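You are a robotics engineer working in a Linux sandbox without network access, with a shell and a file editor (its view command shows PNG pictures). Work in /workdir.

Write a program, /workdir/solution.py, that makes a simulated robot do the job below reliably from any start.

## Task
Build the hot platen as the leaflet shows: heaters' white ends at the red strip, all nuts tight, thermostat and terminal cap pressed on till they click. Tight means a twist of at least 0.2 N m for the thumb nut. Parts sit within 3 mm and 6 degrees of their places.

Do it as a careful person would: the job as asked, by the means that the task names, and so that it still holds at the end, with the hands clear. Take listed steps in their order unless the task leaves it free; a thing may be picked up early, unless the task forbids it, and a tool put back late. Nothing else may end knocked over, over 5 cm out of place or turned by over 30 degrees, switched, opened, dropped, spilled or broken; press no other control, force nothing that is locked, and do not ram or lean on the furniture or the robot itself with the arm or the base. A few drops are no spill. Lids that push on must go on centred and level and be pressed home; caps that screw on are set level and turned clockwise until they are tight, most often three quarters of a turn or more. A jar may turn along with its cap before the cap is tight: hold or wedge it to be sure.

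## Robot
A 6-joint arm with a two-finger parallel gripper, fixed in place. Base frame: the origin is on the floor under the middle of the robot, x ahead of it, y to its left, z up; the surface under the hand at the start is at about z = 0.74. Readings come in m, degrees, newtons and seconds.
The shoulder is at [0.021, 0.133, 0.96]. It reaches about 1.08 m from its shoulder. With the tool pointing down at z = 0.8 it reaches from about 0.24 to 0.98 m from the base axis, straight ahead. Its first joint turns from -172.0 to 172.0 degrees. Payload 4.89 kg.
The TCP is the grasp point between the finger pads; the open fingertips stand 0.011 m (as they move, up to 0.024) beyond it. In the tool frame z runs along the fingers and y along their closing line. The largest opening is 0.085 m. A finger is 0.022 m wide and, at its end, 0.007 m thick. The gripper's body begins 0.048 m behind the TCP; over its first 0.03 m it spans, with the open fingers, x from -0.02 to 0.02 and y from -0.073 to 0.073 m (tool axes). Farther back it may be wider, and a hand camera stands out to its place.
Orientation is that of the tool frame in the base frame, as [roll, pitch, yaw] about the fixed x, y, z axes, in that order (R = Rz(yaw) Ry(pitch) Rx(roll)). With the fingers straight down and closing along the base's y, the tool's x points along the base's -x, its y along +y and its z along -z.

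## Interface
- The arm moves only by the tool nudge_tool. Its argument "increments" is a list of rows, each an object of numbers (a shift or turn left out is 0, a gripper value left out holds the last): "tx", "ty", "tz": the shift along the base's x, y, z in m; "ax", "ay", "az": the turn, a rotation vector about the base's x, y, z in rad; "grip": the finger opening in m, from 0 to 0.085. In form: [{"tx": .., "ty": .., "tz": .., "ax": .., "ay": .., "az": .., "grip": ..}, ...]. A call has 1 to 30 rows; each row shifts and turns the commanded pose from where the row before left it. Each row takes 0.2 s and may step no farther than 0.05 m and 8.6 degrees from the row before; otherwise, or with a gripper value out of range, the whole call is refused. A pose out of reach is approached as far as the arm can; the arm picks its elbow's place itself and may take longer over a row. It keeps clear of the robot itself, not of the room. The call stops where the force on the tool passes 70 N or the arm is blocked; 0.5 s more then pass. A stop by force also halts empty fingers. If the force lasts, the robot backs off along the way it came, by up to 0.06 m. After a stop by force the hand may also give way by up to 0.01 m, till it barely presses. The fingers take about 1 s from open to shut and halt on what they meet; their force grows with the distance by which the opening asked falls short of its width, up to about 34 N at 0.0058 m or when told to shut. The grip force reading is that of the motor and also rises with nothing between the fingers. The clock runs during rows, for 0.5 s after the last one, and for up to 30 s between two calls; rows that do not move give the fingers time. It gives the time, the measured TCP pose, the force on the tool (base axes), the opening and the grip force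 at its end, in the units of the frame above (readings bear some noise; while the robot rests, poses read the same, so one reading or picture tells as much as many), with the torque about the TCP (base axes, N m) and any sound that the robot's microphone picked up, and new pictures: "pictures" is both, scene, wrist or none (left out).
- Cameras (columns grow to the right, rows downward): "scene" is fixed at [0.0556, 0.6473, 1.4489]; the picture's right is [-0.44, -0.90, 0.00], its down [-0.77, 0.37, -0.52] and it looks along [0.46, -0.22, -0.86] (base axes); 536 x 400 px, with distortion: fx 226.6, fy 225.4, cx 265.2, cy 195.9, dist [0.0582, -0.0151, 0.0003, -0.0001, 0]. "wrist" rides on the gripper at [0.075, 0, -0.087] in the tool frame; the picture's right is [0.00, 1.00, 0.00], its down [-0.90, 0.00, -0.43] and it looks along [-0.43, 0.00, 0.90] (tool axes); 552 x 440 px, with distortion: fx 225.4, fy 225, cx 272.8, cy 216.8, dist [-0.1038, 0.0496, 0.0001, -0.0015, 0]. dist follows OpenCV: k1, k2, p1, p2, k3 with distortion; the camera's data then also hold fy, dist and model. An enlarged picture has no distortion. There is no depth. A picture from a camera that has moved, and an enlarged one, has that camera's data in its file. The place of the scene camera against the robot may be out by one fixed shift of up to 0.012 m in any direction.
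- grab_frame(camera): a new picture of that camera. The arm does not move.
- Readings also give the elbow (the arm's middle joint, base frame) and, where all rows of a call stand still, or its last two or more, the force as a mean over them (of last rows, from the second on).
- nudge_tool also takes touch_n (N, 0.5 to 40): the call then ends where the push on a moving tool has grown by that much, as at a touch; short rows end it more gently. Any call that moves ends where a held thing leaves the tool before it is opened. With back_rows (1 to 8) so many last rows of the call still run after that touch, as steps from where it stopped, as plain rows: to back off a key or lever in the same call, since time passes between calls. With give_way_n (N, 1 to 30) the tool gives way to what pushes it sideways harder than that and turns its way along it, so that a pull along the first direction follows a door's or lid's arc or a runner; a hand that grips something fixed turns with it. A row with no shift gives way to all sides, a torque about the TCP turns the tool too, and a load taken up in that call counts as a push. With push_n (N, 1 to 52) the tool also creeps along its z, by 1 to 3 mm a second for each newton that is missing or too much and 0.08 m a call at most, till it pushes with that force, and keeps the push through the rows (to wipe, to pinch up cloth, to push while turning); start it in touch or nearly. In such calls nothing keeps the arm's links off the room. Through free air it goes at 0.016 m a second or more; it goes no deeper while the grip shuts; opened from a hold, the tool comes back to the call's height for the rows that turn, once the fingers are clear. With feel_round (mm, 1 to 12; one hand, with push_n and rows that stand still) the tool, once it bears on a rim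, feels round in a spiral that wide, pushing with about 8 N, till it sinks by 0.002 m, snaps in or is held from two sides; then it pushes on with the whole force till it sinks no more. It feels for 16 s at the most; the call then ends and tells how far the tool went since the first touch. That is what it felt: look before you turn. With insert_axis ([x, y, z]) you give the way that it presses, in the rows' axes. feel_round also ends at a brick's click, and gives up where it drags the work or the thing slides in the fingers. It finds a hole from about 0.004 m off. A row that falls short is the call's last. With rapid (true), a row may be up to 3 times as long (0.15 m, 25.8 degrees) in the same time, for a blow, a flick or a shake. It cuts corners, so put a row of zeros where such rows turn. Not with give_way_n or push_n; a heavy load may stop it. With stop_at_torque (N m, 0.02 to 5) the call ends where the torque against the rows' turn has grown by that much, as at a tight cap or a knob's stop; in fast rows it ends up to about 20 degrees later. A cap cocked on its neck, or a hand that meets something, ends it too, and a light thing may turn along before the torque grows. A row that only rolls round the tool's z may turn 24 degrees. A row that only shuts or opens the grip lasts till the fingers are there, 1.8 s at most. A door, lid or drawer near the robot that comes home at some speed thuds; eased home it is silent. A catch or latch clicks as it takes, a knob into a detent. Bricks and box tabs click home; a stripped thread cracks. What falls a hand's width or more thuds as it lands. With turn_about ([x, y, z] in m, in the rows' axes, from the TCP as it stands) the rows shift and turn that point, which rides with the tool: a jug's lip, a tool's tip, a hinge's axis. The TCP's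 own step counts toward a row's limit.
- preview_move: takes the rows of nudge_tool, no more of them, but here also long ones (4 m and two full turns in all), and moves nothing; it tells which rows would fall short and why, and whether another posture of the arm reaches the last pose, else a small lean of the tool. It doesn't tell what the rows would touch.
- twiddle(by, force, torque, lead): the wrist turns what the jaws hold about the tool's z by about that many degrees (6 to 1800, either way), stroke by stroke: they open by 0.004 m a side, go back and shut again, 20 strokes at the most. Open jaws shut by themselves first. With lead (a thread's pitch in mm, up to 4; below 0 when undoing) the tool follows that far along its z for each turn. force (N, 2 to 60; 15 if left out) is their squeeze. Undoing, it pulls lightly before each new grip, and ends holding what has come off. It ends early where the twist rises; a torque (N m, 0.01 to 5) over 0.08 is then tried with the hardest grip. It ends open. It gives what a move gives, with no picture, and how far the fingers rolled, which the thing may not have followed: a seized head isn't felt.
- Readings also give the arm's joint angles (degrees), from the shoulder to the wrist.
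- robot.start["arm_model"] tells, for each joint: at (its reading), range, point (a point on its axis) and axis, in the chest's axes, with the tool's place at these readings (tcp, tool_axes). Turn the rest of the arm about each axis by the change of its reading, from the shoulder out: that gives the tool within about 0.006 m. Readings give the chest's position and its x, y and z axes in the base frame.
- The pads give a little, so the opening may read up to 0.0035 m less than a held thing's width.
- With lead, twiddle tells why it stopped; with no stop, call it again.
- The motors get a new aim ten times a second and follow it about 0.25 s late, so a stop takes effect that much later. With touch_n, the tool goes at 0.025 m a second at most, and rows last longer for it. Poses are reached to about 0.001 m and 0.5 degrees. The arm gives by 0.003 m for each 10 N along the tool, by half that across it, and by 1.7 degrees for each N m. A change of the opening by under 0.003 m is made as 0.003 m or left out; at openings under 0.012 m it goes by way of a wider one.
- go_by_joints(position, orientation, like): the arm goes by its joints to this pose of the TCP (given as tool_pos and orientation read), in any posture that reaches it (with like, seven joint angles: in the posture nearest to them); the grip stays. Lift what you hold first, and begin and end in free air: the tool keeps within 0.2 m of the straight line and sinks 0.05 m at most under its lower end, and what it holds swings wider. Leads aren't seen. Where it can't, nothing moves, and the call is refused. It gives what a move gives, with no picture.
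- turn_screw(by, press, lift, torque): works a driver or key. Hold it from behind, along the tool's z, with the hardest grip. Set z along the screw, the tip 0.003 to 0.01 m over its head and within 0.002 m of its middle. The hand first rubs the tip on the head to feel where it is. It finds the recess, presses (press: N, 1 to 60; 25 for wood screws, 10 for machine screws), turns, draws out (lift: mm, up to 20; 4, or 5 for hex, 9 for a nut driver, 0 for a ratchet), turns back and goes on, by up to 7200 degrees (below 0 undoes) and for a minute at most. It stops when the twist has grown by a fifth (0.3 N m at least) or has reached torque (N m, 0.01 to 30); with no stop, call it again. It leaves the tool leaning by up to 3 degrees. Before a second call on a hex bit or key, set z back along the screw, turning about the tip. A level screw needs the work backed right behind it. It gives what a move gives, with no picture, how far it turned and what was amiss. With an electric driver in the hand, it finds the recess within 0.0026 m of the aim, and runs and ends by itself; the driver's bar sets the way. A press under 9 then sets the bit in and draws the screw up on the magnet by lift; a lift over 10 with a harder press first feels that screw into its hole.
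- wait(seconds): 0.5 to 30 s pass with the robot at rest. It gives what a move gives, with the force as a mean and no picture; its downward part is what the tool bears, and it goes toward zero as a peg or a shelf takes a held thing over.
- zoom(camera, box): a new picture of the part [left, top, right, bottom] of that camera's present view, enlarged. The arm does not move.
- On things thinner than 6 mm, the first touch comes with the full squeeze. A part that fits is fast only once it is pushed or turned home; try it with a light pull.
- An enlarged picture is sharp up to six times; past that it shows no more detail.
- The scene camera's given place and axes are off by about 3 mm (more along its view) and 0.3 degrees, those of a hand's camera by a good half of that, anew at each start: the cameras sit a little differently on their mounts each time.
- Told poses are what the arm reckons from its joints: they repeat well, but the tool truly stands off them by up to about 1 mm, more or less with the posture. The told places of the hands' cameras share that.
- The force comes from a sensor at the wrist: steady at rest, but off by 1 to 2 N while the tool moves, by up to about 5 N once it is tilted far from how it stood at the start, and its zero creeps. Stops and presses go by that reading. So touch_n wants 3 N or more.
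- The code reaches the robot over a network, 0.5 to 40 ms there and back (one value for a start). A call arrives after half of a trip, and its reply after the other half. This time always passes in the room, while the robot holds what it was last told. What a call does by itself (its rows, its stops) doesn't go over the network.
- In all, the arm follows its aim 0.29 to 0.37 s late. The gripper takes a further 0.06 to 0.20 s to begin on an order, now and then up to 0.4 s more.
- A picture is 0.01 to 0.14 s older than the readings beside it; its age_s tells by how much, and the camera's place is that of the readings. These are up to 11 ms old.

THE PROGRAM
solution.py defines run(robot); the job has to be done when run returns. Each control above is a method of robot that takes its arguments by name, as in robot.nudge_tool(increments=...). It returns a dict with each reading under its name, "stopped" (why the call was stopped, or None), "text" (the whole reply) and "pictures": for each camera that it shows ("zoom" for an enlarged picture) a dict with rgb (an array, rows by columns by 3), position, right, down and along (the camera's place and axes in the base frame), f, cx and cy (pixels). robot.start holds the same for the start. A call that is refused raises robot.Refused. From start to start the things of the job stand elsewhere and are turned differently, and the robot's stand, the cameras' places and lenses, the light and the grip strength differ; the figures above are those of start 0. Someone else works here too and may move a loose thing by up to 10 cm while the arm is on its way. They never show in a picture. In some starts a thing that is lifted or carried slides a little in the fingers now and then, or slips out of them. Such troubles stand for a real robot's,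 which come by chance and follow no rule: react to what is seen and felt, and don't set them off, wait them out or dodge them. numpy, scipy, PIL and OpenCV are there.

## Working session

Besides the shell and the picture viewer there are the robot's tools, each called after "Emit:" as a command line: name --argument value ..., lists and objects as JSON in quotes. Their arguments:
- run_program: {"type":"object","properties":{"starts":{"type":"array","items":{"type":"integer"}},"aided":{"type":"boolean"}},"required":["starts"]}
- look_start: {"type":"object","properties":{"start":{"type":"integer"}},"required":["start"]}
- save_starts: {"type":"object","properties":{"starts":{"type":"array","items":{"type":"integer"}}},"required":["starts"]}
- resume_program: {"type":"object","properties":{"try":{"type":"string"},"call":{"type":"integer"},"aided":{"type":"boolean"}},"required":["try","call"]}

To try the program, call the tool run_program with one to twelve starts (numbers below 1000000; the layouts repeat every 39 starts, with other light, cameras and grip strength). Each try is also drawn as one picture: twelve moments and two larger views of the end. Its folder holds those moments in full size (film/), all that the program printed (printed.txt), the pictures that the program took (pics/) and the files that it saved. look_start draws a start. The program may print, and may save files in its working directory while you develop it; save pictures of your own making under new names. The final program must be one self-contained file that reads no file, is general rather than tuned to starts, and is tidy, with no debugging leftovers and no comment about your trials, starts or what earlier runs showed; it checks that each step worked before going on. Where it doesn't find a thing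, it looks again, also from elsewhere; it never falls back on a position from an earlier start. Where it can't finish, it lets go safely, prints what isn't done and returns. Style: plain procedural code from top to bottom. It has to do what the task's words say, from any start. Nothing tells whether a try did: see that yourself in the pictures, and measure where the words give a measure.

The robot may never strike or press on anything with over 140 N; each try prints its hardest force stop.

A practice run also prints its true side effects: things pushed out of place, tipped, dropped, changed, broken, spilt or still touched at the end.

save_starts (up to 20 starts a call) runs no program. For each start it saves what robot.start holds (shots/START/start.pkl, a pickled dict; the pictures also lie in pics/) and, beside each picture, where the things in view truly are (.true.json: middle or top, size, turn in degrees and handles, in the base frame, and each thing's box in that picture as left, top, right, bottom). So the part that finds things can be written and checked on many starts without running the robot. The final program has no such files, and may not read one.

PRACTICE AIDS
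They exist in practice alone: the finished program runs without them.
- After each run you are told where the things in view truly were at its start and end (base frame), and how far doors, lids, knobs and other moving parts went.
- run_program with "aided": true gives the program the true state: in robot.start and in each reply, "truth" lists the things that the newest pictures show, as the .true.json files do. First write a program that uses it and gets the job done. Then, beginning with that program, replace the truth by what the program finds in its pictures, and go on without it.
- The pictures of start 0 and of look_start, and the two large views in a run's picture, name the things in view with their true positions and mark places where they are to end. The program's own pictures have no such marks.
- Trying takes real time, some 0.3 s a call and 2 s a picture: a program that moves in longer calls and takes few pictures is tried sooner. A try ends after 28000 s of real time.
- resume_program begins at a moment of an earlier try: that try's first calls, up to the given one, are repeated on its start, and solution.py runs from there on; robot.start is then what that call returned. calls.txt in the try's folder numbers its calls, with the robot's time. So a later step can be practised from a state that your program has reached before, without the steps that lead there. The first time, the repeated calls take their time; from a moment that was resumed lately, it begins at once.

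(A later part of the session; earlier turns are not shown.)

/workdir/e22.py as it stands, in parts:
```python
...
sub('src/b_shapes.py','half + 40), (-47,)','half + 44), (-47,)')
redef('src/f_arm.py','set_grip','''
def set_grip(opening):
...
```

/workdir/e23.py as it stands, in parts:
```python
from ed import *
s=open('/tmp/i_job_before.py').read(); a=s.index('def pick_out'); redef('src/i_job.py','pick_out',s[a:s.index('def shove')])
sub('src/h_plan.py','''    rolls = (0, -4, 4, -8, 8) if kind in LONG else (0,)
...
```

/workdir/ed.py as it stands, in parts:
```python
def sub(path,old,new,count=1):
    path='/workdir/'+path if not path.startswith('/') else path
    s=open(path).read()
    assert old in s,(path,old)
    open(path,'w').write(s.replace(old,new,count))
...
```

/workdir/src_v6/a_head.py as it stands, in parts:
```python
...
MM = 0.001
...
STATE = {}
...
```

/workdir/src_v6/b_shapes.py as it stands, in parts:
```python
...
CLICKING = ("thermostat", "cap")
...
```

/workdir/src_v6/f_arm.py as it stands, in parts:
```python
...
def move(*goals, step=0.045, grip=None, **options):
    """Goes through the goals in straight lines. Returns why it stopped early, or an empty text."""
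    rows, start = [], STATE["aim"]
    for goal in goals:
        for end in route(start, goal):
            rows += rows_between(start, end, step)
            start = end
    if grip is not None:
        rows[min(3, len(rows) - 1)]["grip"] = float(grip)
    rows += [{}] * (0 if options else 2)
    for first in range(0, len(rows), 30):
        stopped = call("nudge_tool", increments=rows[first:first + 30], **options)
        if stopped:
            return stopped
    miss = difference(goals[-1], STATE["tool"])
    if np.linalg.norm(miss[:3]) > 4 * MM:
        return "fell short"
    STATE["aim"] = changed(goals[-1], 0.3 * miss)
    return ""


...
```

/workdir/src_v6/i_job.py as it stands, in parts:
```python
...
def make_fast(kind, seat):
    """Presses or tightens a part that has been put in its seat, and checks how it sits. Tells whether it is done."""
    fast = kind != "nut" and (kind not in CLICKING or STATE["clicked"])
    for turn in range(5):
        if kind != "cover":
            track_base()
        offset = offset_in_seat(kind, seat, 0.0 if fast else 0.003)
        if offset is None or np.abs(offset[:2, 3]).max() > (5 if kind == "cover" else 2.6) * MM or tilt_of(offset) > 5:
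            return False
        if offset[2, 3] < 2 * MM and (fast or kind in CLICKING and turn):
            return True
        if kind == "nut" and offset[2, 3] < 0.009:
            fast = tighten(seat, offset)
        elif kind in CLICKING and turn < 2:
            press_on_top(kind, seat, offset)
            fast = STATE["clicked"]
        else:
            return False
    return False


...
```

```bash
cd /workdir && cat src/b_shapes.py; cat dev.py; cat sm.py
```

```text
# ---------------------------------------------------------------- shapes of the parts (given in mm)

def ring(radius, z, x=0, y=0):
    turn = np.linspace(0, 2 * np.pi, 48, endpoint=False)
    return np.stack([x + radius * np.cos(turn), y + radius * np.sin(turn), np.full(48, z)], 1) * MM


def barrel(radius, low, high, fillet=0, x=0, y=0):
    """An upright cylinder whose top edge is rounded."""
    top = [ring(radius - fillet * (1 - np.cos(a)), high - fillet * (1 - np.sin(a)), x, y)
           for a in np.linspace(0, np.pi / 2, 4 if fillet else 1)]
    return np.vstack([ring(radius, low, x, y)] + top)


def cuboid(xs, ys, zs):
    return np.array([(x, y, z) for x in xs for y in ys for z in zs], float) * MM


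def rod(start, end, fillet=1):
    """A length of a heater, along x."""
    return barrel(6.2, start, end, fillet) @ spin("y", 90).T


STANDING, LYING, UPSIDE_DOWN, TOPPLED = (0, 50), (50, 130), (130, 181), (50, 181)
# Weights of red, green and blue by which the inside of a shape is higher than the outside.
BRIGHT, DARK, WARM, LEAFY = (0.7, 0.3, 0), (-0.5, -0.5, 0), (1, 0, -1), (0, 1, -1)
REDDER, GREENER, COOL = (1, -0.5, -0.5), (-0.5, 1, -0.5), (-1, 0.5, 0.5)
# Tints: the logs of red/green and blue/green, less those of the table.
RED, GREEN, TEAL, BRASS, YELLOW = (1.1, -0.17), (-0.5, -0.52), (-0.37, -0.07), (0.37, -0.82), (0.2, -1.1)
STEEL, WHITE, COPPER, PALE_GREEN, WOOD = (0.18, -0.15), (0.15, -0.11), (0.6, -0.6), (0.06, -0.39), (0.35, -0.46)


def shape(points, colour, tilts=(0, 181), beyond=(UP, -99), blur=0.1):
    """A convex outline that shows at these tilts of its part, and beyond a plane (normal, distance).

    Colour None takes any edge; blur is how much wider or narrower the outline may seem.
    """
    return {"points": points, "colour": colour, "tilts": tilts, "beyond": beyond, "blur": blur * MM}


def holed_slab(half_width, top, colour):
    holes = [shape(ring(3.9, top, x=x), tuple(-c for c in colour), STANDING) for x in (-72, 72)]
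    return holes + [shape(cuboid((-80.8, 80.8), (-half_width, half_width), (top,)), colour, STANDING),
                    shape(cuboid((-80.8, 80.8), (half_width,), (0, top)), colour, LYING)]


STUDS = [(-72, 52), (72, -52), (72, 52), (-72, -52)]
SOCKET, POST, TERMINAL = (0, -20), (0, 20), (0, 55)
STRIP = cuboid((-57.6, 57.6), (68.8, 73.8), (16, 23))
PLATE = [shape(cuboid((-84.5, 84.5), (-74.7, 74.7), (16,)), BRIGHT), shape(STRIP, REDDER),
         *(shape(barrel(3, 29, 78, 0.7, x, y), None, beyond=(UP, 32)) for x, y in STUDS)]

# A part's origin is the middle of its foot, with z up. The base's y points to the red strip, the cover's y to its
# terminal. A heater's origin is its middle, and its x points to the white end.
SHAPES = {
    "base": PLATE + [shape(barrel(7.4, 16, 28, 0, *SOCKET), WARM), shape(ring(3.3, 28, *SOCKET), DARK)],
    "heater": [shape(rod(47, 65), BRIGHT, beyond=((1, 0, 0), 47.5), blur=0.3),
               shape(rod(47, 47, 0), None, beyond=(UP, 2.5)), shape(rod(-64.7, 64.7, 0), STEEL, blur=0.5),
               shape(-rod(47, 65), None, beyond=((-1, 0, 0), 64), blur=0.5)],
    "thermostat": [shape(barrel(8, 7, 18.2, 1.8), REDDER, (0, LYING[1])),
                   shape(barrel(8, 7, 18.2, 1.8), REDDER, UPSIDE_DOWN, (UP, 8)),
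                   shape(barrel(7.7, 0, 7), None, TOPPLED, (-UP, -6.5)), shape(ring(3.2, 0), DARK, UPSIDE_DOWN)],
    "sensor": [shape(barrel(6.5, 11, 29, 1.6), GREENER, STANDING),
               shape(barrel(6.5, 11, 29, 1.6), GREEN, TOPPLED, blur=0.3),
               shape(-barrel(3, -11, 0, 2), STEEL, TOPPLED, (-UP, -10.5), blur=0.3)],
    "bar": holed_slab(8.9, 10, WARM),
    "block": holed_slab(18.9, 12, LEAFY),
    "spacer": [shape(ring(8, 14), BRIGHT, STANDING), shape(ring(3.5, 14), DARK, STANDING),
               shape(barrel(8, 0, 14), WARM)],
    "cover": [shape(cuboid((-89.8, 89.8), (-79.9, 79.9), (27,)), BRIGHT), shape(barrel(16.8, 27, 55, 1.9), COOL),
              shape(barrel(6.7, 32, 40, 0.8, *TERMINAL), WARM)] + [shape(ring(3.9, 27, x, y), DARK) for x, y in STUDS],
    "nut": [shape(barrel(12.7, 5, 15), WARM), shape(ring(3.3, 15), DARK, STANDING),
            shape(ring(3.3, 0), DARK, UPSIDE_DOWN), shape(barrel(7, 0, 5), WARM, LYING, (-UP, -4.5))],
    "cap": [shape(barrel(11.9, 0, 18, 2.7), DARK)],
}
HEATER_ENDS = [shape(rod(47, 65), BRIGHT, beyond=((1, 0, 0), 63.5)), SHAPES["heater"][1], SHAPES["heater"][3]]
HEATER_PLAIN = [shape(rod(x, x, 0), None, beyond=(UP, 2.5)) for x in (-55, 38)]
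ROUND = ("thermostat", "sensor", "spacer", "nut", "cap")
SLABS = ("bar", "block")
LONG = ("heater", *SLABS)

# The patch by which a part is spotted: its tint, how far that may be off, its middle, its half length and width.
PATCHES = {
    "base": (RED, 0.55, (0, 71.3, 20), (57, 3)),
    "heater": (STEEL, 0.12, (0, 0, 0), (63, 5)),
    "thermostat": (RED, 0.55, (0, 0, 13), (7, 7)),
    "sensor": (GREEN, 0.4, (0, 0, 20), (6, 6)),
    "bar": (COPPER, 0.17, (0, 0, 5), (79, 8)),
    "block": (PALE_GREEN, 0.15, (0, 0, 6), (79, 18)),
    "spacer": (WHITE, 0.11, (0, 0, 7), (7, 7)),
    "cover": (TEAL, 0.2, (0, 0, 43), (16, 16)),
    "nut": (BRASS, 0.25, (0, 0, 10), (11, 11)),
    "cap": (WHITE, 0.2, (0, 0, 9), (11, 11)),
}

# What bears out a part and tells its ends apart: at which tilts, spots on it, their tint, how far that may be off,
# and the share of the spots that show it.
MARKS = {
    "thermostat": [(STANDING, ring(4, 18), RED, 0.7, 1), (LYING, cuboid((-3, 3), (-3, 3), (2, 3, 4)), STEEL, 0.17, 1),
                   (LYING, cuboid((-3, 3), (-3, 3), (11, 13, 15)), RED, 0.6, 0.7),
                   (UPSIDE_DOWN, ring(8, 13), RED, 0.6, 0.1)],
    "sensor": [(STANDING, np.vstack([ring(radius, 29) for radius in (1, 2.5, 4)]), GREEN, 0.5, 1),
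               (TOPPLED, cuboid((0,), (0,), range(2, 9)), STEEL, 0.17, 1)],
}

# Each part's width between the fingers and the height of its grip point.
GRIPS = {"heater": (12.3, 1), "thermostat": (15.8, 13), "sensor": (12.8, 22), "bar": (18, 7), "block": (38, 8),
         "spacer": (15.6, 8), "cover": (34, 40), "nut": (25, 11), "cap": (23.8, 10)}

# The leaflet's steps in their order, with the seats on the base (x, y, z, turn).
SEATS = {
    "heater": [(x, 0, 22.2, 90) for x in (-17.6, 17.6, -46.8, 46.8)],
    "thermostat": [(*POST, 26, 0)],
    "sensor": [(*SOCKET, 17, 0)],
    "bar": [(0, y, 28.6, 0) for y in (52, -52)],
    "block": [(0, y, 38.8, 0) for y in (52, -52)],
    "spacer": [(x, y, 51, 0) for x, y in STUDS],
    "cover": [(0, 0, 41, 0)],
    "nut": [(x, y, 68, 0) for x, y in STUDS],
    "cap": [(*TERMINAL, 73, 0)],
}
# How far over its seat a part first meets what it goes on to, and below what height it has found its way.
ENTRIES = {"heater": (10, 4.5), "thermostat": (7, 4), "sensor": (11, 5), "bar": (50, 8), "block": (40, 8),
           "spacer": (28, 7), "cover": (13, 5), "nut": (11, 7.8), "cap": (9, 5)}
PEGS = {"spacer": shape(barrel(3, 0, 27, 0.7), None, beyond=(UP, 3)),
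        "nut": shape(barrel(3, 0, 10, 0.7), None, beyond=(UP, 2)), "cap": shape(barrel(6.7, 0, 8, 0.8), WARM)}
CLICKING = ("thermostat", "cap")
NUT_TORQUE = 0.3

# What the hand has to keep clear of on the bare base.
BASE_SOLIDS = ([cuboid((-85, 85), (-75, 75), (16,)), ring(7.4, 28, *SOCKET), ring(8, 26, *POST), ring(3, 32, *POST)]
               + [cuboid((-58, 58), (31 * side, 74 * side), (25,)) for side in (-1, 1)]
               + [ring(6, 79, x, y) for x, y in STUDS])


def width_of(kind):
    return GRIPS[kind][0] * MM


def points_of(kind):
    return np.vstack([s["points"] for s in SHAPES[kind]] + [[(0, 0, 0)]])


def patch_middle(kind):
    return np.array(PATCHES[kind][2]) * MM


def tilt_of(place):
    return angle_between(place[:3, 2], UP)


def finger_reach(opening):
    """How far the fingertips stand beyond the TCP."""
    return np.interp(opening, [0, 0.016, 0.03, 0.04, 0.05, 0.07, 0.085], [24.2, 24.4, 24, 22.9, 21.3, 16.5, 11.1]) * MM


def hand_pieces(opening):
    """Convex pieces that cover the fingers, their links and the gripper's body, in the tool frame."""
    half, tip = opening / 2 / MM, finger_reach(opening) / MM
    pieces = [cuboid((-20, 20), (-45, 45), (-75, -47))]
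    for side in (np.array([1, 1, 1]), np.array([1, -1, 1])):
        pieces.append(cuboid((-11, 11), (half + 0.3, half + 7.5), (tip - 38, tip)) * side)
        pieces.append(np.vstack([cuboid((-8, 8), (half + 5, half + 12), (tip - 3,)),
                                 cuboid((-8, 8), (half + 5, half + 17), (tip - 15, tip - 40))]) * side)
        pieces.append(np.vstack([cuboid((-19, 19), (half + 2, half + 21), (tip - 32,)),
                                 cuboid((-19, 19), (min(half + 2, 8), half + 44), (-47,))]) * side)
    return pieces




# ---- development logging (never part of the final program)
import warnings; warnings.filterwarnings("ignore", "Gimbal")
import functools, time as _time, pickle as _pickle
np.set_printoptions(suppress=True, linewidth=250, precision=2)
_LOG = open("log.txt", "w", buffering=1)
_D = {"clock": 0, "pics": 0, "calls": 0, "depth": 0, "truth": None}
def _show(P):
    return str(np.round(np.r_[(P[:3, 3]) * 1e3, Rotation.from_matrix(P[:3, :3]).as_euler('xyz', degrees=True)], 1)).replace('  ', ' ').replace('  ', ' ')
def _fmt(x):
    if isinstance(x, np.ndarray):
        return _show(x) if x.shape == (4, 4) else str(np.round(x * 1e3).astype(int)) if x.size <= 3 else '~'
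    if isinstance(x, (tuple, list)): return '(' + ','.join(map(_fmt, x[:6])) + ')'
    if isinstance(x, dict): return '{}'
    if isinstance(x, (float, np.floating)): return '%.3g' % x
    return str(x)[:70]
def _log(*a): print('%6.0f c%d p%d ' % (_D["clock"], _D["calls"], _D["pics"]) + ' ' * _D["depth"] + ' '.join(map(str, a)), file=_LOG)
def _wrap(name, args=True, enter=False):
    fn = globals()[name]
    @functools.wraps(fn)
    def inner(*a, **k):
        if enter: _log('>', name, ' '.join(map(_fmt, a)))
        _D["depth"] += 1; t = _time.process_time()
        try: r = fn(*a, **k)
        finally: _D["depth"] -= 1
        t = _time.process_time() - t
        _log(name, ' '.join(map(_fmt, a)) if args and not enter else '', '->', _fmt(r), '[%.0fs cpu]' % t if t > 4 else '')
        return r
    globals()[name] = inner
for _n in ("table_bearings", "calibrate", "recover_base", "offset_in_seat", "tighten", "press_on_top", "resting_places", "plan_grasp", "take", "lower", "finish", "set_down", "shove", "lay_flat", "pick_out", "skirt_platen", "sightings", "line_up"): _wrap(_n, _n in ("sightings", "offset_in_seat"))
for _n in ("inspect", "survey", "add_part"): _wrap(_n, enter=True)
_fit = fit
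def fit(*a, **k):
    r = _fit(*a, **k); _D.setdefault("fits", []).append(r[1]); return r
def _scored(name, what):
    fn = globals()[name]
    def inner(*a, **k):
        _D["fits"] = []; b = STATE.get("base"); r = fn(*a, **k)
        _log(name, what(a, r, b), 'best %.2f of %d' % (max(_D["fits"] + [0]), len(_D["fits"]))); return r
    globals()[name] = inner
_scored("track_base", lambda a, r, b: _show(inverse(b) @ STATE["base"]))
_scored("measure_held", lambda a, r, b: _show(r) + ' d' + _show(inverse(a[1]) @ r))
_scored("aim_at", lambda a, r, b: _show(inverse(seat_pose(a[1])) @ r))
_scored("offset_in_seat", lambda a, r, b: '')
_scored("refit", lambda a, r, b: 'd' + _show(inverse(a[1]) @ r) if r is not None else 'NOT SEEN')
_scored("recover_base", lambda a, r, b: _show(inverse(b) @ STATE["base"]))
_scored("calibrate", lambda a, r, b: _show(STATE["base"]) + str(STATE["mount_error"] * 1e3))
_look = look
def look(*a):
    t = STATE["tool"]; v = _look(*a); d = difference(t, v["tool"])
    if np.abs(d[:3]).max() > 0.0004 or np.abs(d[3:]).max() > 0.003: _log('   drift', d[:3] * 1e3, np.degrees(d[3:]))
    return v
_identify = identify
def identify(views, *a):
    r = _identify(views, *a)
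    if len(views) > 1: _log('identify', _fmt(r))
    return r
_NAMES = {'cartridge heater': 'heater', 'heat sensor': 'sensor', 'copper clamp bar': 'bar', 'insulating block': 'block', 'platen cover': 'cover', 'white spacer': 'spacer', 'safety thermostat': 'thermostat', 'terminal cap': 'cap', 'thumb nut': 'nut'}
_MID = dict(heater=0, sensor=14.5, bar=5, block=6, cover=27.5, spacer=7, thermostat=9, cap=9, nut=7.5)
_CASES = []
def _truth(kind, place):
    if place is None or kind not in _MID: return None
    c = carry(place, [0, 0, _MID[kind] * MM]); T = [t for t in _D["truth"] or [] if _NAMES.get(t["name"]) == kind]
    t = min(T, key=lambda t: np.linalg.norm(c - t["centre"]), default=None)
    if t and np.linalg.norm(c - t["centre"]) < 0.04:
        _log('    vs truth', np.round((c - t["centre"]) * 1e3, 1), 'tilt', t.get("tilt"), '%.1f' % tilt_of(place)); return t
def _case(name, place_of):
    fn = globals()[name]
    def inner(*a, **k):
        before = dict(load=STATE["load"], shoulder=STATE["shoulder"], tool=STATE["tool"], base=STATE.get("base"), p0=_D["pics"]); r = fn(*a, **k)
        place = place_of(a, r)
        _CASES.append(dict(name=name, args=a, result=r if name != "inspect" else r and r[0], pic=_D["pics"], truth=a and _truth(a[0], place), mount=STATE["mount"], mount_error=STATE["mount_error"], opening=STATE["opening"], tint=STATE["table_tint"], placed=list(STATE["placed"]), base_after=STATE.get("base"), **before))
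        return r
    globals()[name] = inner
_case("inspect", lambda a, r: r and r[0]); _case("refit", lambda a, r: r); _case("measure_held", lambda a, r: STATE["tool"] @ r)
_case("track_base", lambda a, r: None); _case("recover_base", lambda a, r: None); _case("offset_in_seat", lambda a, r: None if r is None else seat_pose(a[1]) @ r); _case("aim_at", lambda a, r: None)
_plan_way = plan_way
def plan_way(kind, place, ground, targets):
    r = _plan_way(kind, place, ground, targets); t = r[0][1]
    if t is not None and crowding(t, STATE["hands"][kind], ground) > 3: _log("crowded %.0f" % crowding(t, STATE["hands"][kind], ground))
    return r
_lower = lower
def lower(kind, goal):
    _D["goal"] = goal; _log('start', _show(inverse(pose(goal[:3, 3])) @ STATE["tool"]))
    return _lower(kind, goal)
class _Robot:
    def __init__(s, r): s._r = r
    def __getattr__(s, n):
        f = getattr(s._r, n)
        if n in ("start", "Refused"): return f
        def g(**k):
            r = f(**k); _D["calls"] += 1; _D["clock"] = r.get("clock", _D["clock"]); _D["pics"] += bool(r.get("pictures"))
            if n == "zoom": _D["truth"] = r.get("truth")
            if n not in ("zoom", "grab_frame") and (r["stopped"] or r.get("heard") or n != "nudge_tool" or "push_n" in k or max(map(abs, r["force"])) > 6):
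                g0 = _D.get("goal", np.eye(4))[:3, 3]
                _log('  .', n, {a: b for a, b in k.items() if a not in ("increments", "insert_axis")}, np.round((r["tool_pos"] - g0) * 1e3, 1), 'F', r["force"], r.get("mean force", ''), r["gripper_width"], r.get("heard") or '', r.get("fingers rolled", ''), (r["stopped"] or '')[:75])
            return r
        return g
_run = run
def run(robot):
    try: _run(_Robot(robot))
    finally: _pickle.dump(_CASES, open("cases.pkl", "wb")); _log('END', STATE.get("placed") and len(STATE["placed"]))
_move = move
def move(*goals, **k):
    r = _move(*goals, **k)
    if r and k.get("touch_n") in (7, 8, 12) and "force" in r:
        _log("   TOUCH at", _show(inverse(goals[-1]) @ STATE["tool"]), "lean %.0f" % lean_of(STATE["tool"])); _look(carry(STATE["tool"], [0, 0, 0.02]), 0.035)
    return r
def lean_of(tool): return angle_between(tool[:3, 2], -UP)
_call = call
def call(name, **k):
    if name == "nudge_tool" and len(k) == 1 and "base" in STATE:
        t, worst, g = STATE["aim"], 1, None
        pts = np.vstack([STATE["load"], *hand_pieces(STATE["opening"])])
        for r in k["increments"]:
            d = np.array([r.get(a, 0) for a in ("tx", "ty", "tz", "ax", "ay", "az")]); t = changed(t, d); q = carry(t, pts); q = q[over_platen(q)]
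            if (np.hypot(*d[:2]) > 0.008 or np.linalg.norm(d[3:]) > 0.08) and len(q): worst = min(worst, q[:, 2].min() - TABLE)
        if worst < 0.085: _log("   LOW SWEEP %.0f" % (worst / MM))
    return _call(name, **k)
_wrap("recheck")
"""anomaly-only summary of runs: sm.py RUNPREFIX [width]"""
import sys,glob,re,numpy as np
W=int(sys.argv[2]) if len(sys.argv)>2 else 260
for d in sorted(glob.glob('/workdir/runs/%s*'%sys.argv[1]),key=lambda d:int(d.split('start')[-1])):
    try: L=open(d+'/log.txt').read().splitlines()
    except OSError: print(d,'no log'); continue
    print('==',d.split('/')[-1],L[-1].strip(),'|',open(d+'/printed.txt').read().strip().splitlines()[-1][:150])
    ev=[];kind='base';p0=0;t0=0;nones=0
    for l in L:
        m=re.match(r'\s*(\d+) c(\d+) p(\d+) +(.*)',l)
        if not m: continue
        t,c,p,s=int(m[1]),int(m[2]),int(m[3]),re.sub(' +',' ',m[4]); w=s.split()
        nums=lambda x:[float(v) for v in re.findall(r'-?\d+\.?\d*',x)]
        if s.startswith('> survey') and t>5: ev.append('SURVEY@p%d'%p)
        if s.startswith('> inspect'): kind=w[2]
        if s.startswith('inspect -> None'): ev.append('n%d'%p)
        if s.startswith('> add_part'): p0=p;t0=t
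        if s.startswith('calibrate [') and float(w[-3])<.65: ev.append('calib %s'%w[-3])
        if s.startswith('plan_grasp'):
            v=s.split('(')[1].split(',')[0]
            if float(v)>14: ev.append('c'+v)
        if s.startswith('crowded'): ev.append('cr'+w[1])
        if s.startswith('FORCED'): ev.append('[DROP %s]'%w[3])
        if s.startswith('> add_part'):
            q=nums(s.split('[')[1].split(']')[0]); tl=np.degrees(np.arccos(np.cos(np.radians(q[3]))*np.cos(np.radians(q[4]))))
            if tl>8 or q[2]>762: ev.append('<tilt%d z%d>'%(tl,q[2]-740))
        if s.startswith('take -> None'): ev.append('TAKEFAIL@p%d'%p)
        if s.startswith('refit') and 'best' in s and (float(w[-3])<.5 or 'NOT' in s): ev.append('refit%s %s@p%d'%('NO'*('NOT' in s),w[-3],p))
        if s.startswith('measure_held'):
            dd=nums(s.split(' d[')[1].split(']')[0])
            if max(map(abs,dd[:3]))>2.5 or max(map(abs,dd[3:5]))>3 or float(w[-3])<.4: ev.append('slid%s s%s@p%d'%(str([round(x) for x in dd]).replace(' ',''),w[-3],p))
        if s.startswith(('track_base [','recover_base [')):
            dd=nums(s.split('[')[1].split(']')[0])
            if max(map(abs,dd))>3.5 or float(w[-3])<.52: ev.append('%s%s s%s@p%d'%(w[0][:5],str([round(dd[i]) for i in (0,1,5)]).replace(' ',''),w[-3],p))
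        if s.startswith('vs truth'):
            dd=nums(s.split('[')[1].split(']')[0])
            if max(map(abs,dd))>2.6: ev.append('err%s@p%d'%(str([round(x) for x in dd]).replace(' ',''),p))
        if s.startswith('line_up') and s.rstrip().endswith('None)'): pass
        if s.startswith('lower -> False'): ev.append('LOWERFAIL@p%d'%p)
        if s.startswith('finish -> False'): ev.append('FINISHFAIL@p%d'%p)
        if s.startswith('tighten -> False'): ev.append('TIGHTFAIL')
        for k in ('set_down','shove','press_on_top','lay_flat','pick_out'):
            if s.startswith(k): ev.append(k)
        if s.startswith('. '):
            if 'feel_round' in s: ev.append('feel')
            if re.search("'touch_n': (12|7|8)",s) and 'stopped' in s: ev.append('touch%s@c%d'%(re.search(r"'touch_n': (\d+)",s)[1],c))
            for k in ('thud','crack','left the','blocked','passed','short'):
                if k in s: ev.append('%s@c%d'%(k.upper(),c))
        if s.startswith('add_part'):
            ok='True' in s
            if ev and (not ok or set(ev)!={'feel'}): print(('  %4ds p%d %s %s: '%(t0,p0,kind,'ok' if ok else 'NO')+' '.join(ev))[:W])
            ev=[]
    if ev: print(('  end: '+kind+' '+' '.join(ev))[:W])
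```

```bash
cd /workdir && cat ed.py && python - <<'E'
from ed import sub
sub('src/f_arm.py','''    """Goes through the goals in straight lines. Returns why it stopped early, or an empty text."""
    rows, start = [], STATE["aim"]
''','''    """Goes through the goals in straight lines. Returns why it stopped early, or an empty text."""
    if len(STATE["load"]):
        # A part is carried slowly, so that it is not flung if it slips.
        step = min(step, 0.015)
    rows, start = [], STATE["aim"]
''')
sub('src/i_job.py','''        if offset[2, 3] < 2 * MM and (fast or kind in CLICKING and turn):''','''        if offset[2, 3] < (3 if kind == "nut" else 2) * MM and (fast or kind in CLICKING and turn):''')
E
diff -r src src_v6; ./build.sh dev
```

```text
def sub(path,old,new,count=1):
    path='/workdir/'+path if not path.startswith('/') else path
    s=open(path).read()
    assert old in s,(path,old)
    open(path,'w').write(s.replace(old,new,count))
def redef(path,name,new):
    """replace top-level function `name` by text `new`"""
    import re
    path='/workdir/'+path
    s=open(path).read()
    m=re.search(r'^def %s\(.*?(?=^\S|\Z)'%name,s,re.S|re.M) 
    start=s.index('def %s('%name) if s.startswith('def %s('%name) else s.index('\ndef %s('%name)+1
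    n=re.search(r'\n\n\n(?=\S)',s[start:])
    end=start+n.start()+1 if n else len(s)
    open(path,'w').write(s[:start]+new.strip('\n')+'\n'+s[end:] if new.strip() else s[:start]+s[end+2:])
diff -r src/f_arm.py src_v6/f_arm.py
100,102d99
<     if len(STATE["load"]):
<         # A part is carried slowly, so that it is not flung if it slips.
<         step = min(step, 0.015)
diff -r src/i_job.py src_v6/i_job.py
310c310
<         if offset[2, 3] < (3 if kind == "nut" else 2) * MM and (fast or kind in CLICKING and turn):
---
>         if offset[2, 3] < 2 * MM and (fast or kind in CLICKING and turn):
1948 solution.py
```

Emit:
run_program --starts '[137,138,139,140,141,142,143,144,145,146,147,148]' --aided true

```text
start 137: the program ran to its end; ended at 1728 s after 676 calls; force stops 0; side effects: none; picture: runs/057_start137/film.png
truly, at the start (base frame, m): cartridge heater middle [0.405, 0.876, 0.746], turned 64.0 degrees; cartridge heater middle [0.281, 0.737, 0.752], turned -42.0 degrees; cartridge heater middle [0.399, 0.676, 0.758], turned -52.0 degrees; cartridge heater middle [0.421, 0.648, 0.758], turned -52.0 degrees; heat sensor middle [0.629, 0.342, 0.754], turned -30.0 degrees; copper clamp bar middle [0.292, 0.54, 0.745], turned 129.0 degrees; insulating block middle [0.29, 0.83, 0.746], turned 45.0 degrees; copper clamp bar middle [0.287, 0.631, 0.745], turned -52.0 degrees; insulating block middle [0.192, 0.901, 0.746], turned -179.0 degrees; platen cover middle [0.837, 0.346, 0.767], turned 95.0 degrees; white spacer middle [0.609, 0.312, 0.747], turned 78.0 degrees; white spacer middle [0.626, 0.388, 0.747], turned -143.0 degrees; white spacer middle [0.68, 0.607, 0.747], turned 84.0 degrees; white spacer middle [0.623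, 0.477, 0.747], turned -19.0 degrees; safety thermostat middle [0.643, 0.669, 0.749], turned 38.0 degrees; terminal cap middle [0.587, 0.234, 0.749], turned -41.0 degrees
truly, at the end (base frame, m): platen cover middle [0.495, 0.523, 0.808], turned -45.0 degrees; terminal cap middle [0.534, 0.562, 0.822], turned -12.0 degrees; thumb nut middle [0.509, 0.435, 0.815], turned 75.0 degrees; thumb nut middle [0.408, 0.537, 0.815], turned 102.0 degrees; thumb nut middle [0.481, 0.611, 0.815], turned 6.0 degrees; thumb nut middle [0.583, 0.509, 0.815], turned 74.0 degrees; heater plate middle [0.495, 0.523, 0.78], turned -45.0 degrees; sensor stand middle [0.562, 0.647, 0.75], turned -45.0 degrees; heater stand middle [0.388, 0.69, 0.749], turned -52.0 degrees; leaflet middle [0.714, 0.785, 0.873], turned -48.0 degrees
The platen is built.

start 138: the program ran to its end; ended at 1731 s after 689 calls; force stops 0; side effects: none; picture: runs/057_start138/film.png
truly, at the start (base frame, m): cartridge heater middle [0.451, 0.765, 0.746], turned 142.0 degrees; cartridge heater middle [0.556, 0.751, 0.758], turned -51.0 degrees; cartridge heater middle [0.579, 0.723, 0.758], turned -51.0 degrees; cartridge heater middle [0.602, 0.695, 0.758], turned -51.0 degrees; heat sensor middle [0.423, 0.464, 0.754], turned -34.0 degrees; copper clamp bar middle [0.339, 0.618, 0.745], turned 108.0 degrees; insulating block middle [0.428, 0.803, 0.746], turned 45.0 degrees; copper clamp bar middle [0.473, 0.583, 0.745], turned -130.0 degrees; insulating block middle [0.272, 0.801, 0.746], turned 16.0 degrees; platen cover middle [1.039, 0.357, 0.767], turned -79.0 degrees; terminal cap middle [0.717, 0.263, 0.749], turned -170.0 degrees; thumb nut middle [0.71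, 0.389, 0.747], turned -87.0 degrees; thumb nut middle [0.798, 0.345, 0.747], turned 77.0 degrees; thumb nut middle [0.728, 0.316, 0.747], turned -138.0 degrees
truly, at the end (base frame, m): platen cover middle [0.637, 0.524, 0.808], turned -46.0 degrees; terminal cap middle [0.676, 0.562, 0.822], turned -159.0 degrees; thumb nut middle [0.622, 0.611, 0.816], turned 140.0 degrees; thumb nut middle [0.724, 0.509, 0.815], turned 66.0 degrees; thumb nut middle [0.549, 0.538, 0.816], turned 149.0 degrees; thumb nut middle [0.651, 0.436, 0.815], turned 147.0 degrees; heater plate middle [0.636, 0.524, 0.78], turned -45.0 degrees; sensor stand middle [0.704, 0.647, 0.75], turned -45.0 degrees; heater stand middle [0.567, 0.737, 0.749], turned -51.0 degrees; leaflet middle [0.911, 0.735, 0.873], turned -42.0 degrees
The platen is built.

start 139: the program ran to its end; ended at 1657 s after 669 calls; force stops 0; side effects: none; picture: runs/057_start139/film.png
truly, at the start (base frame, m): cartridge heater middle [0.483, 0.742, 0.758], turned -55.0 degrees; cartridge heater middle [0.533, 0.728, 0.758], turned -62.0 degrees; cartridge heater middle [0.55, 0.696, 0.758], turned -62.0 degrees; cartridge heater middle [0.567, 0.664, 0.758], turned -62.0 degrees; heat sensor middle [0.771, 0.479, 0.754], turned -142.0 degrees; copper clamp bar middle [0.334, 0.608, 0.745], turned 110.0 degrees; insulating block middle [0.39, 0.763, 0.746], turned 51.0 degrees; copper clamp bar middle [0.508, 0.477, 0.745], turned 145.0 degrees; insulating block middle [0.34, 0.893, 0.746], turned 82.0 degrees; platen cover middle [1.021, 0.367, 0.767], turned -106.0 degrees; white spacer middle [0.704, 0.746, 0.747], turned 91.0 degrees; white spacer middle [0.877, 0.255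, 0.747], turned -43.0 degrees; white spacer middle [0.567, 0.356, 0.747], turned -135.0 degrees; white spacer middle [0.756, 0.582, 0.747], turned -36.0 degrees; safety thermostat middle [0.788, 0.648, 0.749], turned -36.0 degrees; terminal cap middle [0.839, 0.417, 0.749], turned -5.0 degrees
truly, at the end (base frame, m): platen cover middle [0.637, 0.523, 0.808], turned -45.0 degrees; terminal cap middle [0.676, 0.562, 0.822], turned 9.0 degrees; thumb nut middle [0.651, 0.435, 0.815], turned -128.0 degrees; thumb nut middle [0.549, 0.537, 0.815], turned 33.0 degrees; thumb nut middle [0.724, 0.509, 0.815], turned -3.0 degrees; thumb nut middle [0.623, 0.611, 0.815], turned -40.0 degrees; heater plate middle [0.637, 0.523, 0.78], turned -45.0 degrees; sensor stand middle [0.704, 0.647, 0.75], turned -45.0 degrees; heater stand middle [0.542, 0.712, 0.749], turned -62.0 degrees; leaflet middle [0.823, 0.83, 0.873], turned -44.0 degrees
The platen is built.

start 140: the program ran to its end; ended at 1775 s after 731 calls; force stops 0; side effects: none; picture: runs/057_start140/film.png
truly, at the start (base frame, m): cartridge heater middle [0.476, 0.784, 0.746], turned 127.0 degrees; cartridge heater middle [0.573, 0.763, 0.758], turned -53.0 degrees; cartridge heater middle [0.594, 0.734, 0.758], turned -53.0 degrees; cartridge heater middle [0.616, 0.705, 0.758], turned -53.0 degrees; heat sensor middle [0.508, 0.571, 0.754], turned -122.0 degrees; copper clamp bar middle [0.401, 0.644, 0.745], turned -51.0 degrees; insulating block middle [0.428, 0.803, 0.746], turned 45.0 degrees; copper clamp bar middle [0.575, 0.368, 0.745], turned -29.0 degrees; insulating block middle [0.422, 0.921, 0.746], turned 39.0 degrees; platen cover middle [0.991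, 0.391, 0.767], turned 76.0 degrees; white spacer middle [0.455, 0.495, 0.747], turned -90.0 degrees; white spacer middle [0.697, 0.256, 0.747], turned -86.0 degrees; white spacer middle [0.761, 0.545, 0.747], turned 129.0 degrees; white spacer middle [0.775, 0.583, 0.747], turned 129.0 degrees; safety thermostat middle [0.727, 0.689, 0.749], turned 63.0 degrees; terminal cap middle [0.785, 0.295, 0.749], turned 13.0 degrees
truly, at the end (base frame, m): platen cover middle [0.637, 0.522, 0.808], turned -46.0 degrees; terminal cap middle [0.676, 0.56, 0.822], turned 27.0 degrees; thumb nut middle [0.65, 0.434, 0.815], turned -63.0 degrees; thumb nut middle [0.724, 0.507, 0.815], turned -63.0 degrees; thumb nut middle [0.624, 0.61, 0.815], turned 53.0 degrees; thumb nut middle [0.549, 0.538, 0.815], turned -87.0 degrees; heater plate middle [0.637, 0.522, 0.78], turned -46.0 degrees; sensor stand middle [0.704, 0.647, 0.75], turned -45.0 degrees; leaflet middle [0.832, 0.758, 0.873], turned -45.0 degrees; heater stand middle [0.584, 0.749, 0.749], turned -53.0 degrees
The platen is built.

start 141: the program ran to its end; ended at 1732 s after 668 calls; force stops 0; side effects: none; picture: runs/057_start141/film.png
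truly, at the start (base frame, m): cartridge heater middle [0.487, 0.666, 0.758], turned -45.0 degrees; cartridge heater middle [0.513, 0.641, 0.758], turned -45.0 degrees; cartridge heater middle [0.538, 0.615, 0.758], turned -45.0 degrees; cartridge heater middle [0.564, 0.59, 0.758], turned -45.0 degrees; heat sensor middle [0.64, 0.288, 0.754], turned 0.0 degrees; copper clamp bar middle [0.354, 0.459, 0.745], turned 161.0 degrees; insulating block middle [0.392, 0.697, 0.746], turned 45.0 degrees; copper clamp bar middle [0.426, 0.555, 0.745], turned -58.0 degrees; insulating block middle [0.314, 0.757, 0.746], turned -167.0 degrees; platen cover middle [1.009, 0.199, 0.767], turned -152.0 degrees; white spacer middle [0.658, 0.164, 0.747], turned -32.0 degrees; white spacer middle [0.46, 0.408, 0.747], turned 23.0 degrees; white spacer middle [0.701, 0.082, 0.747], turned 67.0 degrees; white spacer middle [0.823, 0.188, 0.747], turned 121.0 degrees; safety thermostat middle [0.751, 0.489, 0.749], turned -12.0 degrees; terminal cap middle [0.819, 0.319, 0.749], turned -175.0 degrees
truly, at the end (base frame, m): platen cover middle [0.601, 0.416, 0.808], turned -46.0 degrees; terminal cap middle [0.641, 0.454, 0.823], turned -166.0 degrees; thumb nut middle [0.613, 0.328, 0.815], turned -135.0 degrees; thumb nut middle [0.513, 0.432, 0.815], turned 39.0 degrees; thumb nut middle [0.588, 0.504, 0.815], turned -73.0 degrees; thumb nut middle [0.688, 0.4, 0.815], turned 86.0 degrees; heater plate middle [0.601, 0.416, 0.78], turned -46.0 degrees; sensor stand middle [0.668, 0.541, 0.75], turned -45.0 degrees; heater stand middle [0.526, 0.628, 0.749], turned -45.0 degrees; leaflet middle [0.915, 0.619, 0.873], turned -46.0 degrees
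The platen is built.

start 142: the program ran to its end; ended at 1698 s after 647 calls; force stops 0; side effects: none; picture: runs/057_start142/film.png
truly, at the start (base frame, m): cartridge heater middle [0.313, 0.754, 0.75], turned 106.0 degrees; cartridge heater middle [0.402, 0.719, 0.758], turned -42.0 degrees; cartridge heater middle [0.428, 0.695, 0.758], turned -42.0 degrees; cartridge heater middle [0.504, 0.725, 0.755], turned -41.0 degrees; heat sensor middle [0.502, 0.376, 0.754], turned -44.0 degrees; copper clamp bar middle [0.326, 0.504, 0.745], turned 82.0 degrees; insulating block middle [0.147, 0.798, 0.746], turned -136.0 degrees; copper clamp bar middle [0.37, 0.604, 0.745], turned -49.0 degrees; insulating block middle [0.392, 0.926, 0.746], turned 118.0 degrees; platen cover middle [0.786, 0.224, 0.767], turned 129.0 degrees; terminal cap middle [0.654, 0.173, 0.749], turned -84.0 degrees; thumb nut middle [0.476, 0.305, 0.747], turned -61.0 degrees; thumb nut middle [0.552, 0.241, 0.747], turned 148.0 degrees; thumb nut middle [0.677, 0.413, 0.747], turned 33.0 degrees; thumb nut middle [0.707, 0.366, 0.747], turned 45.0 degrees; heater stand middle [0.415, 0.707, 0.749], turned -42.0 degrees
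truly, at the end (base frame, m): platen cover middle [0.529, 0.488, 0.808], turned -45.0 degrees; terminal cap middle [0.568, 0.527, 0.822], turned -50.0 degrees; thumb nut middle [0.442, 0.503, 0.815], turned -56.0 degrees; thumb nut middle [0.544, 0.401, 0.815], turned 66.0 degrees; thumb nut middle [0.515, 0.576, 0.815], turned 70.0 degrees; thumb nut middle [0.617, 0.474, 0.815], turned 22.0 degrees; heater plate middle [0.529, 0.489, 0.78], turned -45.0 degrees; sensor stand middle [0.598, 0.612, 0.75], turned -45.0 degrees; leaflet middle [0.777, 0.731, 0.873], turned -49.0 degrees; heater stand middle [0.415, 0.707, 0.749], turned -42.0 degrees
The platen is built.

start 143: the program ran to its end; ended at 1638 s after 664 calls; force stops 0; side effects: none; picture: runs/057_start143/film.png
truly, at the start (base frame, m): cartridge heater middle [0.498, 0.875, 0.746], turned 121.0 degrees; cartridge heater middle [0.458, 0.73, 0.758], turned -45.0 degrees; cartridge heater middle [0.483, 0.705, 0.758], turned -45.0 degrees; cartridge heater middle [0.508, 0.68, 0.758], turned -45.0 degrees; heat sensor middle [0.798, 0.466, 0.754], turned -49.0 degrees; copper clamp bar middle [0.443, 0.445, 0.745], turned 131.0 degrees; insulating block middle [0.347, 0.824, 0.746], turned 55.0 degrees; copper clamp bar middle [0.37, 0.648, 0.745], turned -35.0 degrees; insulating block middle [0.295, 0.88, 0.746], turned 42.0 degrees; platen cover middle [0.858, 0.335, 0.767], turned 120.0 degrees; white spacer middle [0.695, 0.599, 0.747], turned -21.0 degrees; white spacer middle [0.609, 0.721, 0.747], turned -122.0 degrees; white spacer middle [0.428, 0.551, 0.747], turned -11.0 degrees; white spacer middle [0.732, 0.55, 0.747], turned 14.0 degrees; safety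 thermostat middle [0.683, 0.552, 0.749], turned 48.0 degrees; terminal cap middle [0.587, 0.25, 0.749], turned 114.0 degrees
truly, at the end (base frame, m): platen cover middle [0.565, 0.522, 0.808], turned -45.0 degrees; terminal cap middle [0.604, 0.561, 0.822], turned 144.0 degrees; thumb nut middle [0.58, 0.435, 0.815], turned -69.0 degrees; thumb nut middle [0.478, 0.537, 0.815], turned -131.0 degrees; thumb nut middle [0.551, 0.61, 0.815], turned -91.0 degrees; thumb nut middle [0.653, 0.509, 0.815], turned -51.0 degrees; heater plate middle [0.565, 0.523, 0.78], turned -45.0 degrees; sensor stand middle [0.633, 0.647, 0.75], turned -45.0 degrees; leaflet middle [0.795, 0.738, 0.873], turned -45.0 degrees; heater stand middle [0.47, 0.718, 0.749], turned -45.0 degrees
The platen is built.

start 144: the program ran to its end; ended at 1733 s after 665 calls; force stops 0; side effects: none; picture: runs/057_start144/film.png
truly, at the start (base frame, m): cartridge heater middle [0.401, 0.779, 0.758], turned -41.0 degrees; cartridge heater middle [0.346, 0.843, 0.746], turned 133.0 degrees; cartridge heater middle [0.456, 0.733, 0.758], turned -41.0 degrees; cartridge heater middle [0.483, 0.709, 0.758], turned -41.0 degrees; heat sensor middle [0.639, 0.609, 0.754], turned 10.0 degrees; copper clamp bar middle [0.279, 0.649, 0.745], turned 167.0 degrees; insulating block middle [0.464, 0.875, 0.746], turned -47.0 degrees; copper clamp bar middle [0.352, 0.695, 0.745], turned -47.0 degrees; insulating block middle [0.244, 0.944, 0.746], turned -53.0 degrees; platen cover middle [0.825, 0.351, 0.767], turned -48.0 degrees; white spacer middle [0.59, 0.271, 0.747], turned -98.0 degrees; white spacer middle [0.714, 0.462, 0.747], turned 144.0 degrees; white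 spacer middle [0.435, 0.411, 0.747], turned 130.0 degrees; white spacer middle [0.695, 0.671, 0.747], turned -111.0 degrees; safety thermostat middle [0.71, 0.587, 0.749], turned -21.0 degrees; terminal cap middle [0.663, 0.334, 0.749], turned -130.0 degrees
truly, at the end (base frame, m): platen cover middle [0.53, 0.559, 0.808], turned -45.0 degrees; terminal cap middle [0.569, 0.598, 0.822], turned -102.0 degrees; thumb nut middle [0.617, 0.545, 0.815], turned 40.0 degrees; thumb nut middle [0.544, 0.471, 0.815], turned -80.0 degrees; thumb nut middle [0.515, 0.647, 0.815], turned 0.0 degrees; thumb nut middle [0.442, 0.573, 0.815], turned -14.0 degrees; heater plate middle [0.529, 0.559, 0.78], turned -45.0 degrees; sensor stand middle [0.597, 0.683, 0.75], turned -45.0 degrees; heater stand middle [0.442, 0.744, 0.749], turned -41.0 degrees; leaflet middle [0.846, 0.73, 0.873], turned -39.0 degrees
The platen is built.

start 145: the program ran to its end; ended at 1962 s after 795 calls; force stops 0; side effects: none; picture: runs/057_start145/film.png
truly, at the start (base frame, m): cartridge heater middle [0.288, 0.758, 0.758], turned -116.0 degrees; cartridge heater middle [0.359, 0.684, 0.758], turned -56.0 degrees; cartridge heater middle [0.379, 0.654, 0.758], turned -56.0 degrees; cartridge heater middle [0.399, 0.624, 0.758], turned -56.0 degrees; copper clamp bar middle [0.146, 0.649, 0.745], turned 48.0 degrees; insulating block middle [0.274, 0.774, 0.746], turned 34.0 degrees; copper clamp bar middle [0.233, 0.542, 0.745], turned -68.0 degrees; insulating block middle [0.115, 0.813, 0.746], turned 4.0 degrees; platen cover middle [0.797, 0.241, 0.767], turned 154.0 degrees; white spacer middle [0.42, 0.339, 0.747], turned -24.0 degrees;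 terminal cap middle [0.541, 0.33, 0.749], turned 82.0 degrees; thumb nut middle [0.589, 0.43, 0.747], turned -34.0 degrees; thumb nut middle [0.473, 0.282, 0.747], turned -173.0 degrees; thumb nut middle [0.631, 0.47, 0.747], turned -29.0 degrees; thumb nut middle [0.669, 0.433, 0.747], turned 163.0 degrees
truly, at the end (base frame, m): platen cover middle [0.46, 0.487, 0.808], turned -45.0 degrees; terminal cap middle [0.499, 0.526, 0.822], turned 97.0 degrees; thumb nut middle [0.473, 0.4, 0.815], turned -71.0 degrees; thumb nut middle [0.372, 0.502, 0.815], turned -164.0 degrees; thumb nut middle [0.547, 0.473, 0.815], turned -44.0 degrees; thumb nut middle [0.446, 0.575, 0.815], turned -153.0 degrees; heater plate middle [0.459, 0.488, 0.78], turned -45.0 degrees; sensor stand middle [0.527, 0.612, 0.75], turned -45.0 degrees; heater stand middle [0.369, 0.669, 0.749], turned -56.0 degrees; leaflet middle [0.66, 0.738, 0.873], turned -44.0 degrees
The platen is built.

start 146: the program ran to its end; ended at 1675 s after 657 calls; force stops 0; side effects: none; picture: runs/057_start146/film.png
truly, at the start (base frame, m): cartridge heater middle [0.396, 0.594, 0.746], turned -16.0 degrees; cartridge heater middle [0.518, 0.629, 0.758], turned -44.0 degrees; cartridge heater middle [0.544, 0.604, 0.758], turned -44.0 degrees; cartridge heater middle [0.57, 0.579, 0.758], turned -44.0 degrees; copper clamp bar middle [0.383, 0.481, 0.745], turned 137.0 degrees; insulating block middle [0.328, 0.626, 0.746], turned 58.0 degrees; copper clamp bar middle [0.424, 0.341, 0.745], turned 149.0 degrees; insulating block middle [0.207, 0.713, 0.746], turned 90.0 degrees; platen cover middle [0.886, 0.205, 0.767], turned -136.0 degrees; white spacer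 middle [0.52, 0.278, 0.747], turned -2.0 degrees; white spacer middle [0.747, 0.45, 0.747], turned -66.0 degrees; white spacer middle [0.72, 0.115, 0.747], turned 94.0 degrees; safety thermostat middle [0.751, 0.251, 0.749], turned -76.0 degrees; terminal cap middle [0.649, 0.175, 0.749], turned 107.0 degrees; thumb nut middle [0.483, 0.227, 0.747], turned 30.0 degrees; thumb nut middle [0.623, 0.249, 0.747], turned 41.0 degrees
truly, at the end (base frame, m): platen cover middle [0.565, 0.382, 0.808], turned -45.0 degrees; terminal cap middle [0.604, 0.421, 0.823], turned 140.0 degrees; thumb nut middle [0.58, 0.295, 0.815], turned -34.0 degrees; thumb nut middle [0.551, 0.47, 0.815], turned 143.0 degrees; thumb nut middle [0.478, 0.396, 0.815], turned -21.0 degrees; thumb nut middle [0.653, 0.368, 0.815], turned -68.0 degrees; heater plate middle [0.565, 0.382, 0.78], turned -45.0 degrees; sensor stand middle [0.633, 0.506, 0.75], turned -45.0 degrees; heater stand middle [0.531, 0.617, 0.749], turned -44.0 degrees; leaflet middle [0.866, 0.578, 0.873], turned -47.0 degrees
The platen is built.

start 147: the program ran to its end; ended at 1757 s after 700 calls; force stops 0; side effects: none; picture: runs/057_start147/film.png
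truly, at the start (base frame, m): cartridge heater middle [0.427, 0.726, 0.758], turned -51.0 degrees; cartridge heater middle [0.45, 0.698, 0.758], turned -51.0 degrees; cartridge heater middle [0.473, 0.671, 0.758], turned -51.0 degrees; cartridge heater middle [0.496, 0.643, 0.758], turned -51.0 degrees; heat sensor middle [0.585, 0.679, 0.754], turned -33.0 degrees; copper clamp bar middle [0.373, 0.589, 0.745], turned 142.0 degrees; insulating block middle [0.364, 0.794, 0.746], turned 36.0 degrees; copper clamp bar middle [0.322, 0.494, 0.745], turned -27.0 degrees; insulating block middle [0.245, 0.643, 0.746], turned 50.0 degrees; platen cover middle [0.84, 0.243, 0.767], turned 47.0 degrees; white spacer middle [0.818, 0.41, 0.747], turned -150.0 degrees; white spacer middle [0.398, 0.401, 0.747], turned -12.0 degrees; white spacer middle [0.656, 0.305, 0.747], turned 36.0 degrees; white spacer middle [0.663, 0.613, 0.747], turned 68.0 degrees; safety thermostat middle [0.724, 0.446, 0.749], turned 101.0 degrees; terminal cap middle [0.663, 0.13, 0.749], turned -102.0 degrees
truly, at the end (base frame, m): platen cover middle [0.53, 0.487, 0.808], turned -45.0 degrees; terminal cap middle [0.568, 0.526, 0.822], turned -76.0 degrees; thumb nut middle [0.544, 0.4, 0.815], turned 64.0 degrees; thumb nut middle [0.617, 0.474, 0.815], turned -34.0 degrees; thumb nut middle [0.442, 0.502, 0.815], turned -140.0 degrees; thumb nut middle [0.516, 0.575, 0.815], turned 118.0 degrees; heater plate middle [0.53, 0.488, 0.78], turned -45.0 degrees; sensor stand middle [0.598, 0.612, 0.75], turned -45.0 degrees; heater stand middle [0.462, 0.684, 0.749], turned -51.0 degrees; leaflet middle [0.772, 0.719, 0.873], turned -43.0 degrees
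The platen is built.

start 148: the program ran to its end; ended at 1820 s after 714 calls; force stops 0; side effects: none; picture: runs/057_start148/film.png
truly, at the start (base frame, m): cartridge heater middle [0.408, 0.815, 0.758], turned -66.0 degrees; cartridge heater middle [0.423, 0.782, 0.758], turned -66.0 degrees; cartridge heater middle [0.438, 0.749, 0.758], turned -66.0 degrees; cartridge heater middle [0.452, 0.716, 0.758], turned -66.0 degrees; copper clamp bar middle [0.271, 0.59, 0.745], turned -50.0 degrees; insulating block middle [0.155, 0.728, 0.746], turned 20.0 degrees; copper clamp bar middle [0.405, 0.448, 0.745], turned 143.0 degrees; insulating block middle [0.288, 0.925, 0.746], turned 19.0 degrees; platen cover middle [0.823, 0.24, 0.767], turned -47.0 degrees; white spacer middle [0.547, 0.402, 0.747], turned -107.0 degrees; white spacer middle [0.841, 0.407, 0.747], turned 65.0 degrees; white spacer middle [0.673, 0.493, 0.747], turned -112.0 degrees; white spacer middle [0.709, 0.563, 0.747], turned 126.0 degrees; safety thermostat middle [0.628, 0.548, 0.749], turned 44.0 degrees; terminal cap middle [0.564, 0.332, 0.749], turned -92.0 degrees; thumb nut middle [0.637, 0.381, 0.747], turned -78.0 degrees
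truly, at the end (base frame, m): platen cover middle [0.496, 0.523, 0.808], turned -45.0 degrees; terminal cap middle [0.535, 0.563, 0.822], turned -77.0 degrees; thumb nut middle [0.481, 0.611, 0.815], turned -35.0 degrees; thumb nut middle [0.408, 0.537, 0.815], turned -17.0 degrees; thumb nut middle [0.583, 0.51, 0.815], turned 126.0 degrees; thumb nut middle [0.51, 0.436, 0.815], turned 126.0 degrees; heater plate middle [0.495, 0.524, 0.78], turned -45.0 degrees; sensor stand middle [0.562, 0.647, 0.75], turned -45.0 degrees; heater stand middle [0.43, 0.765, 0.749], turned -66.0 degrees; leaflet middle [0.708, 0.798, 0.873], turned -50.0 degrees
The platen is built.
```

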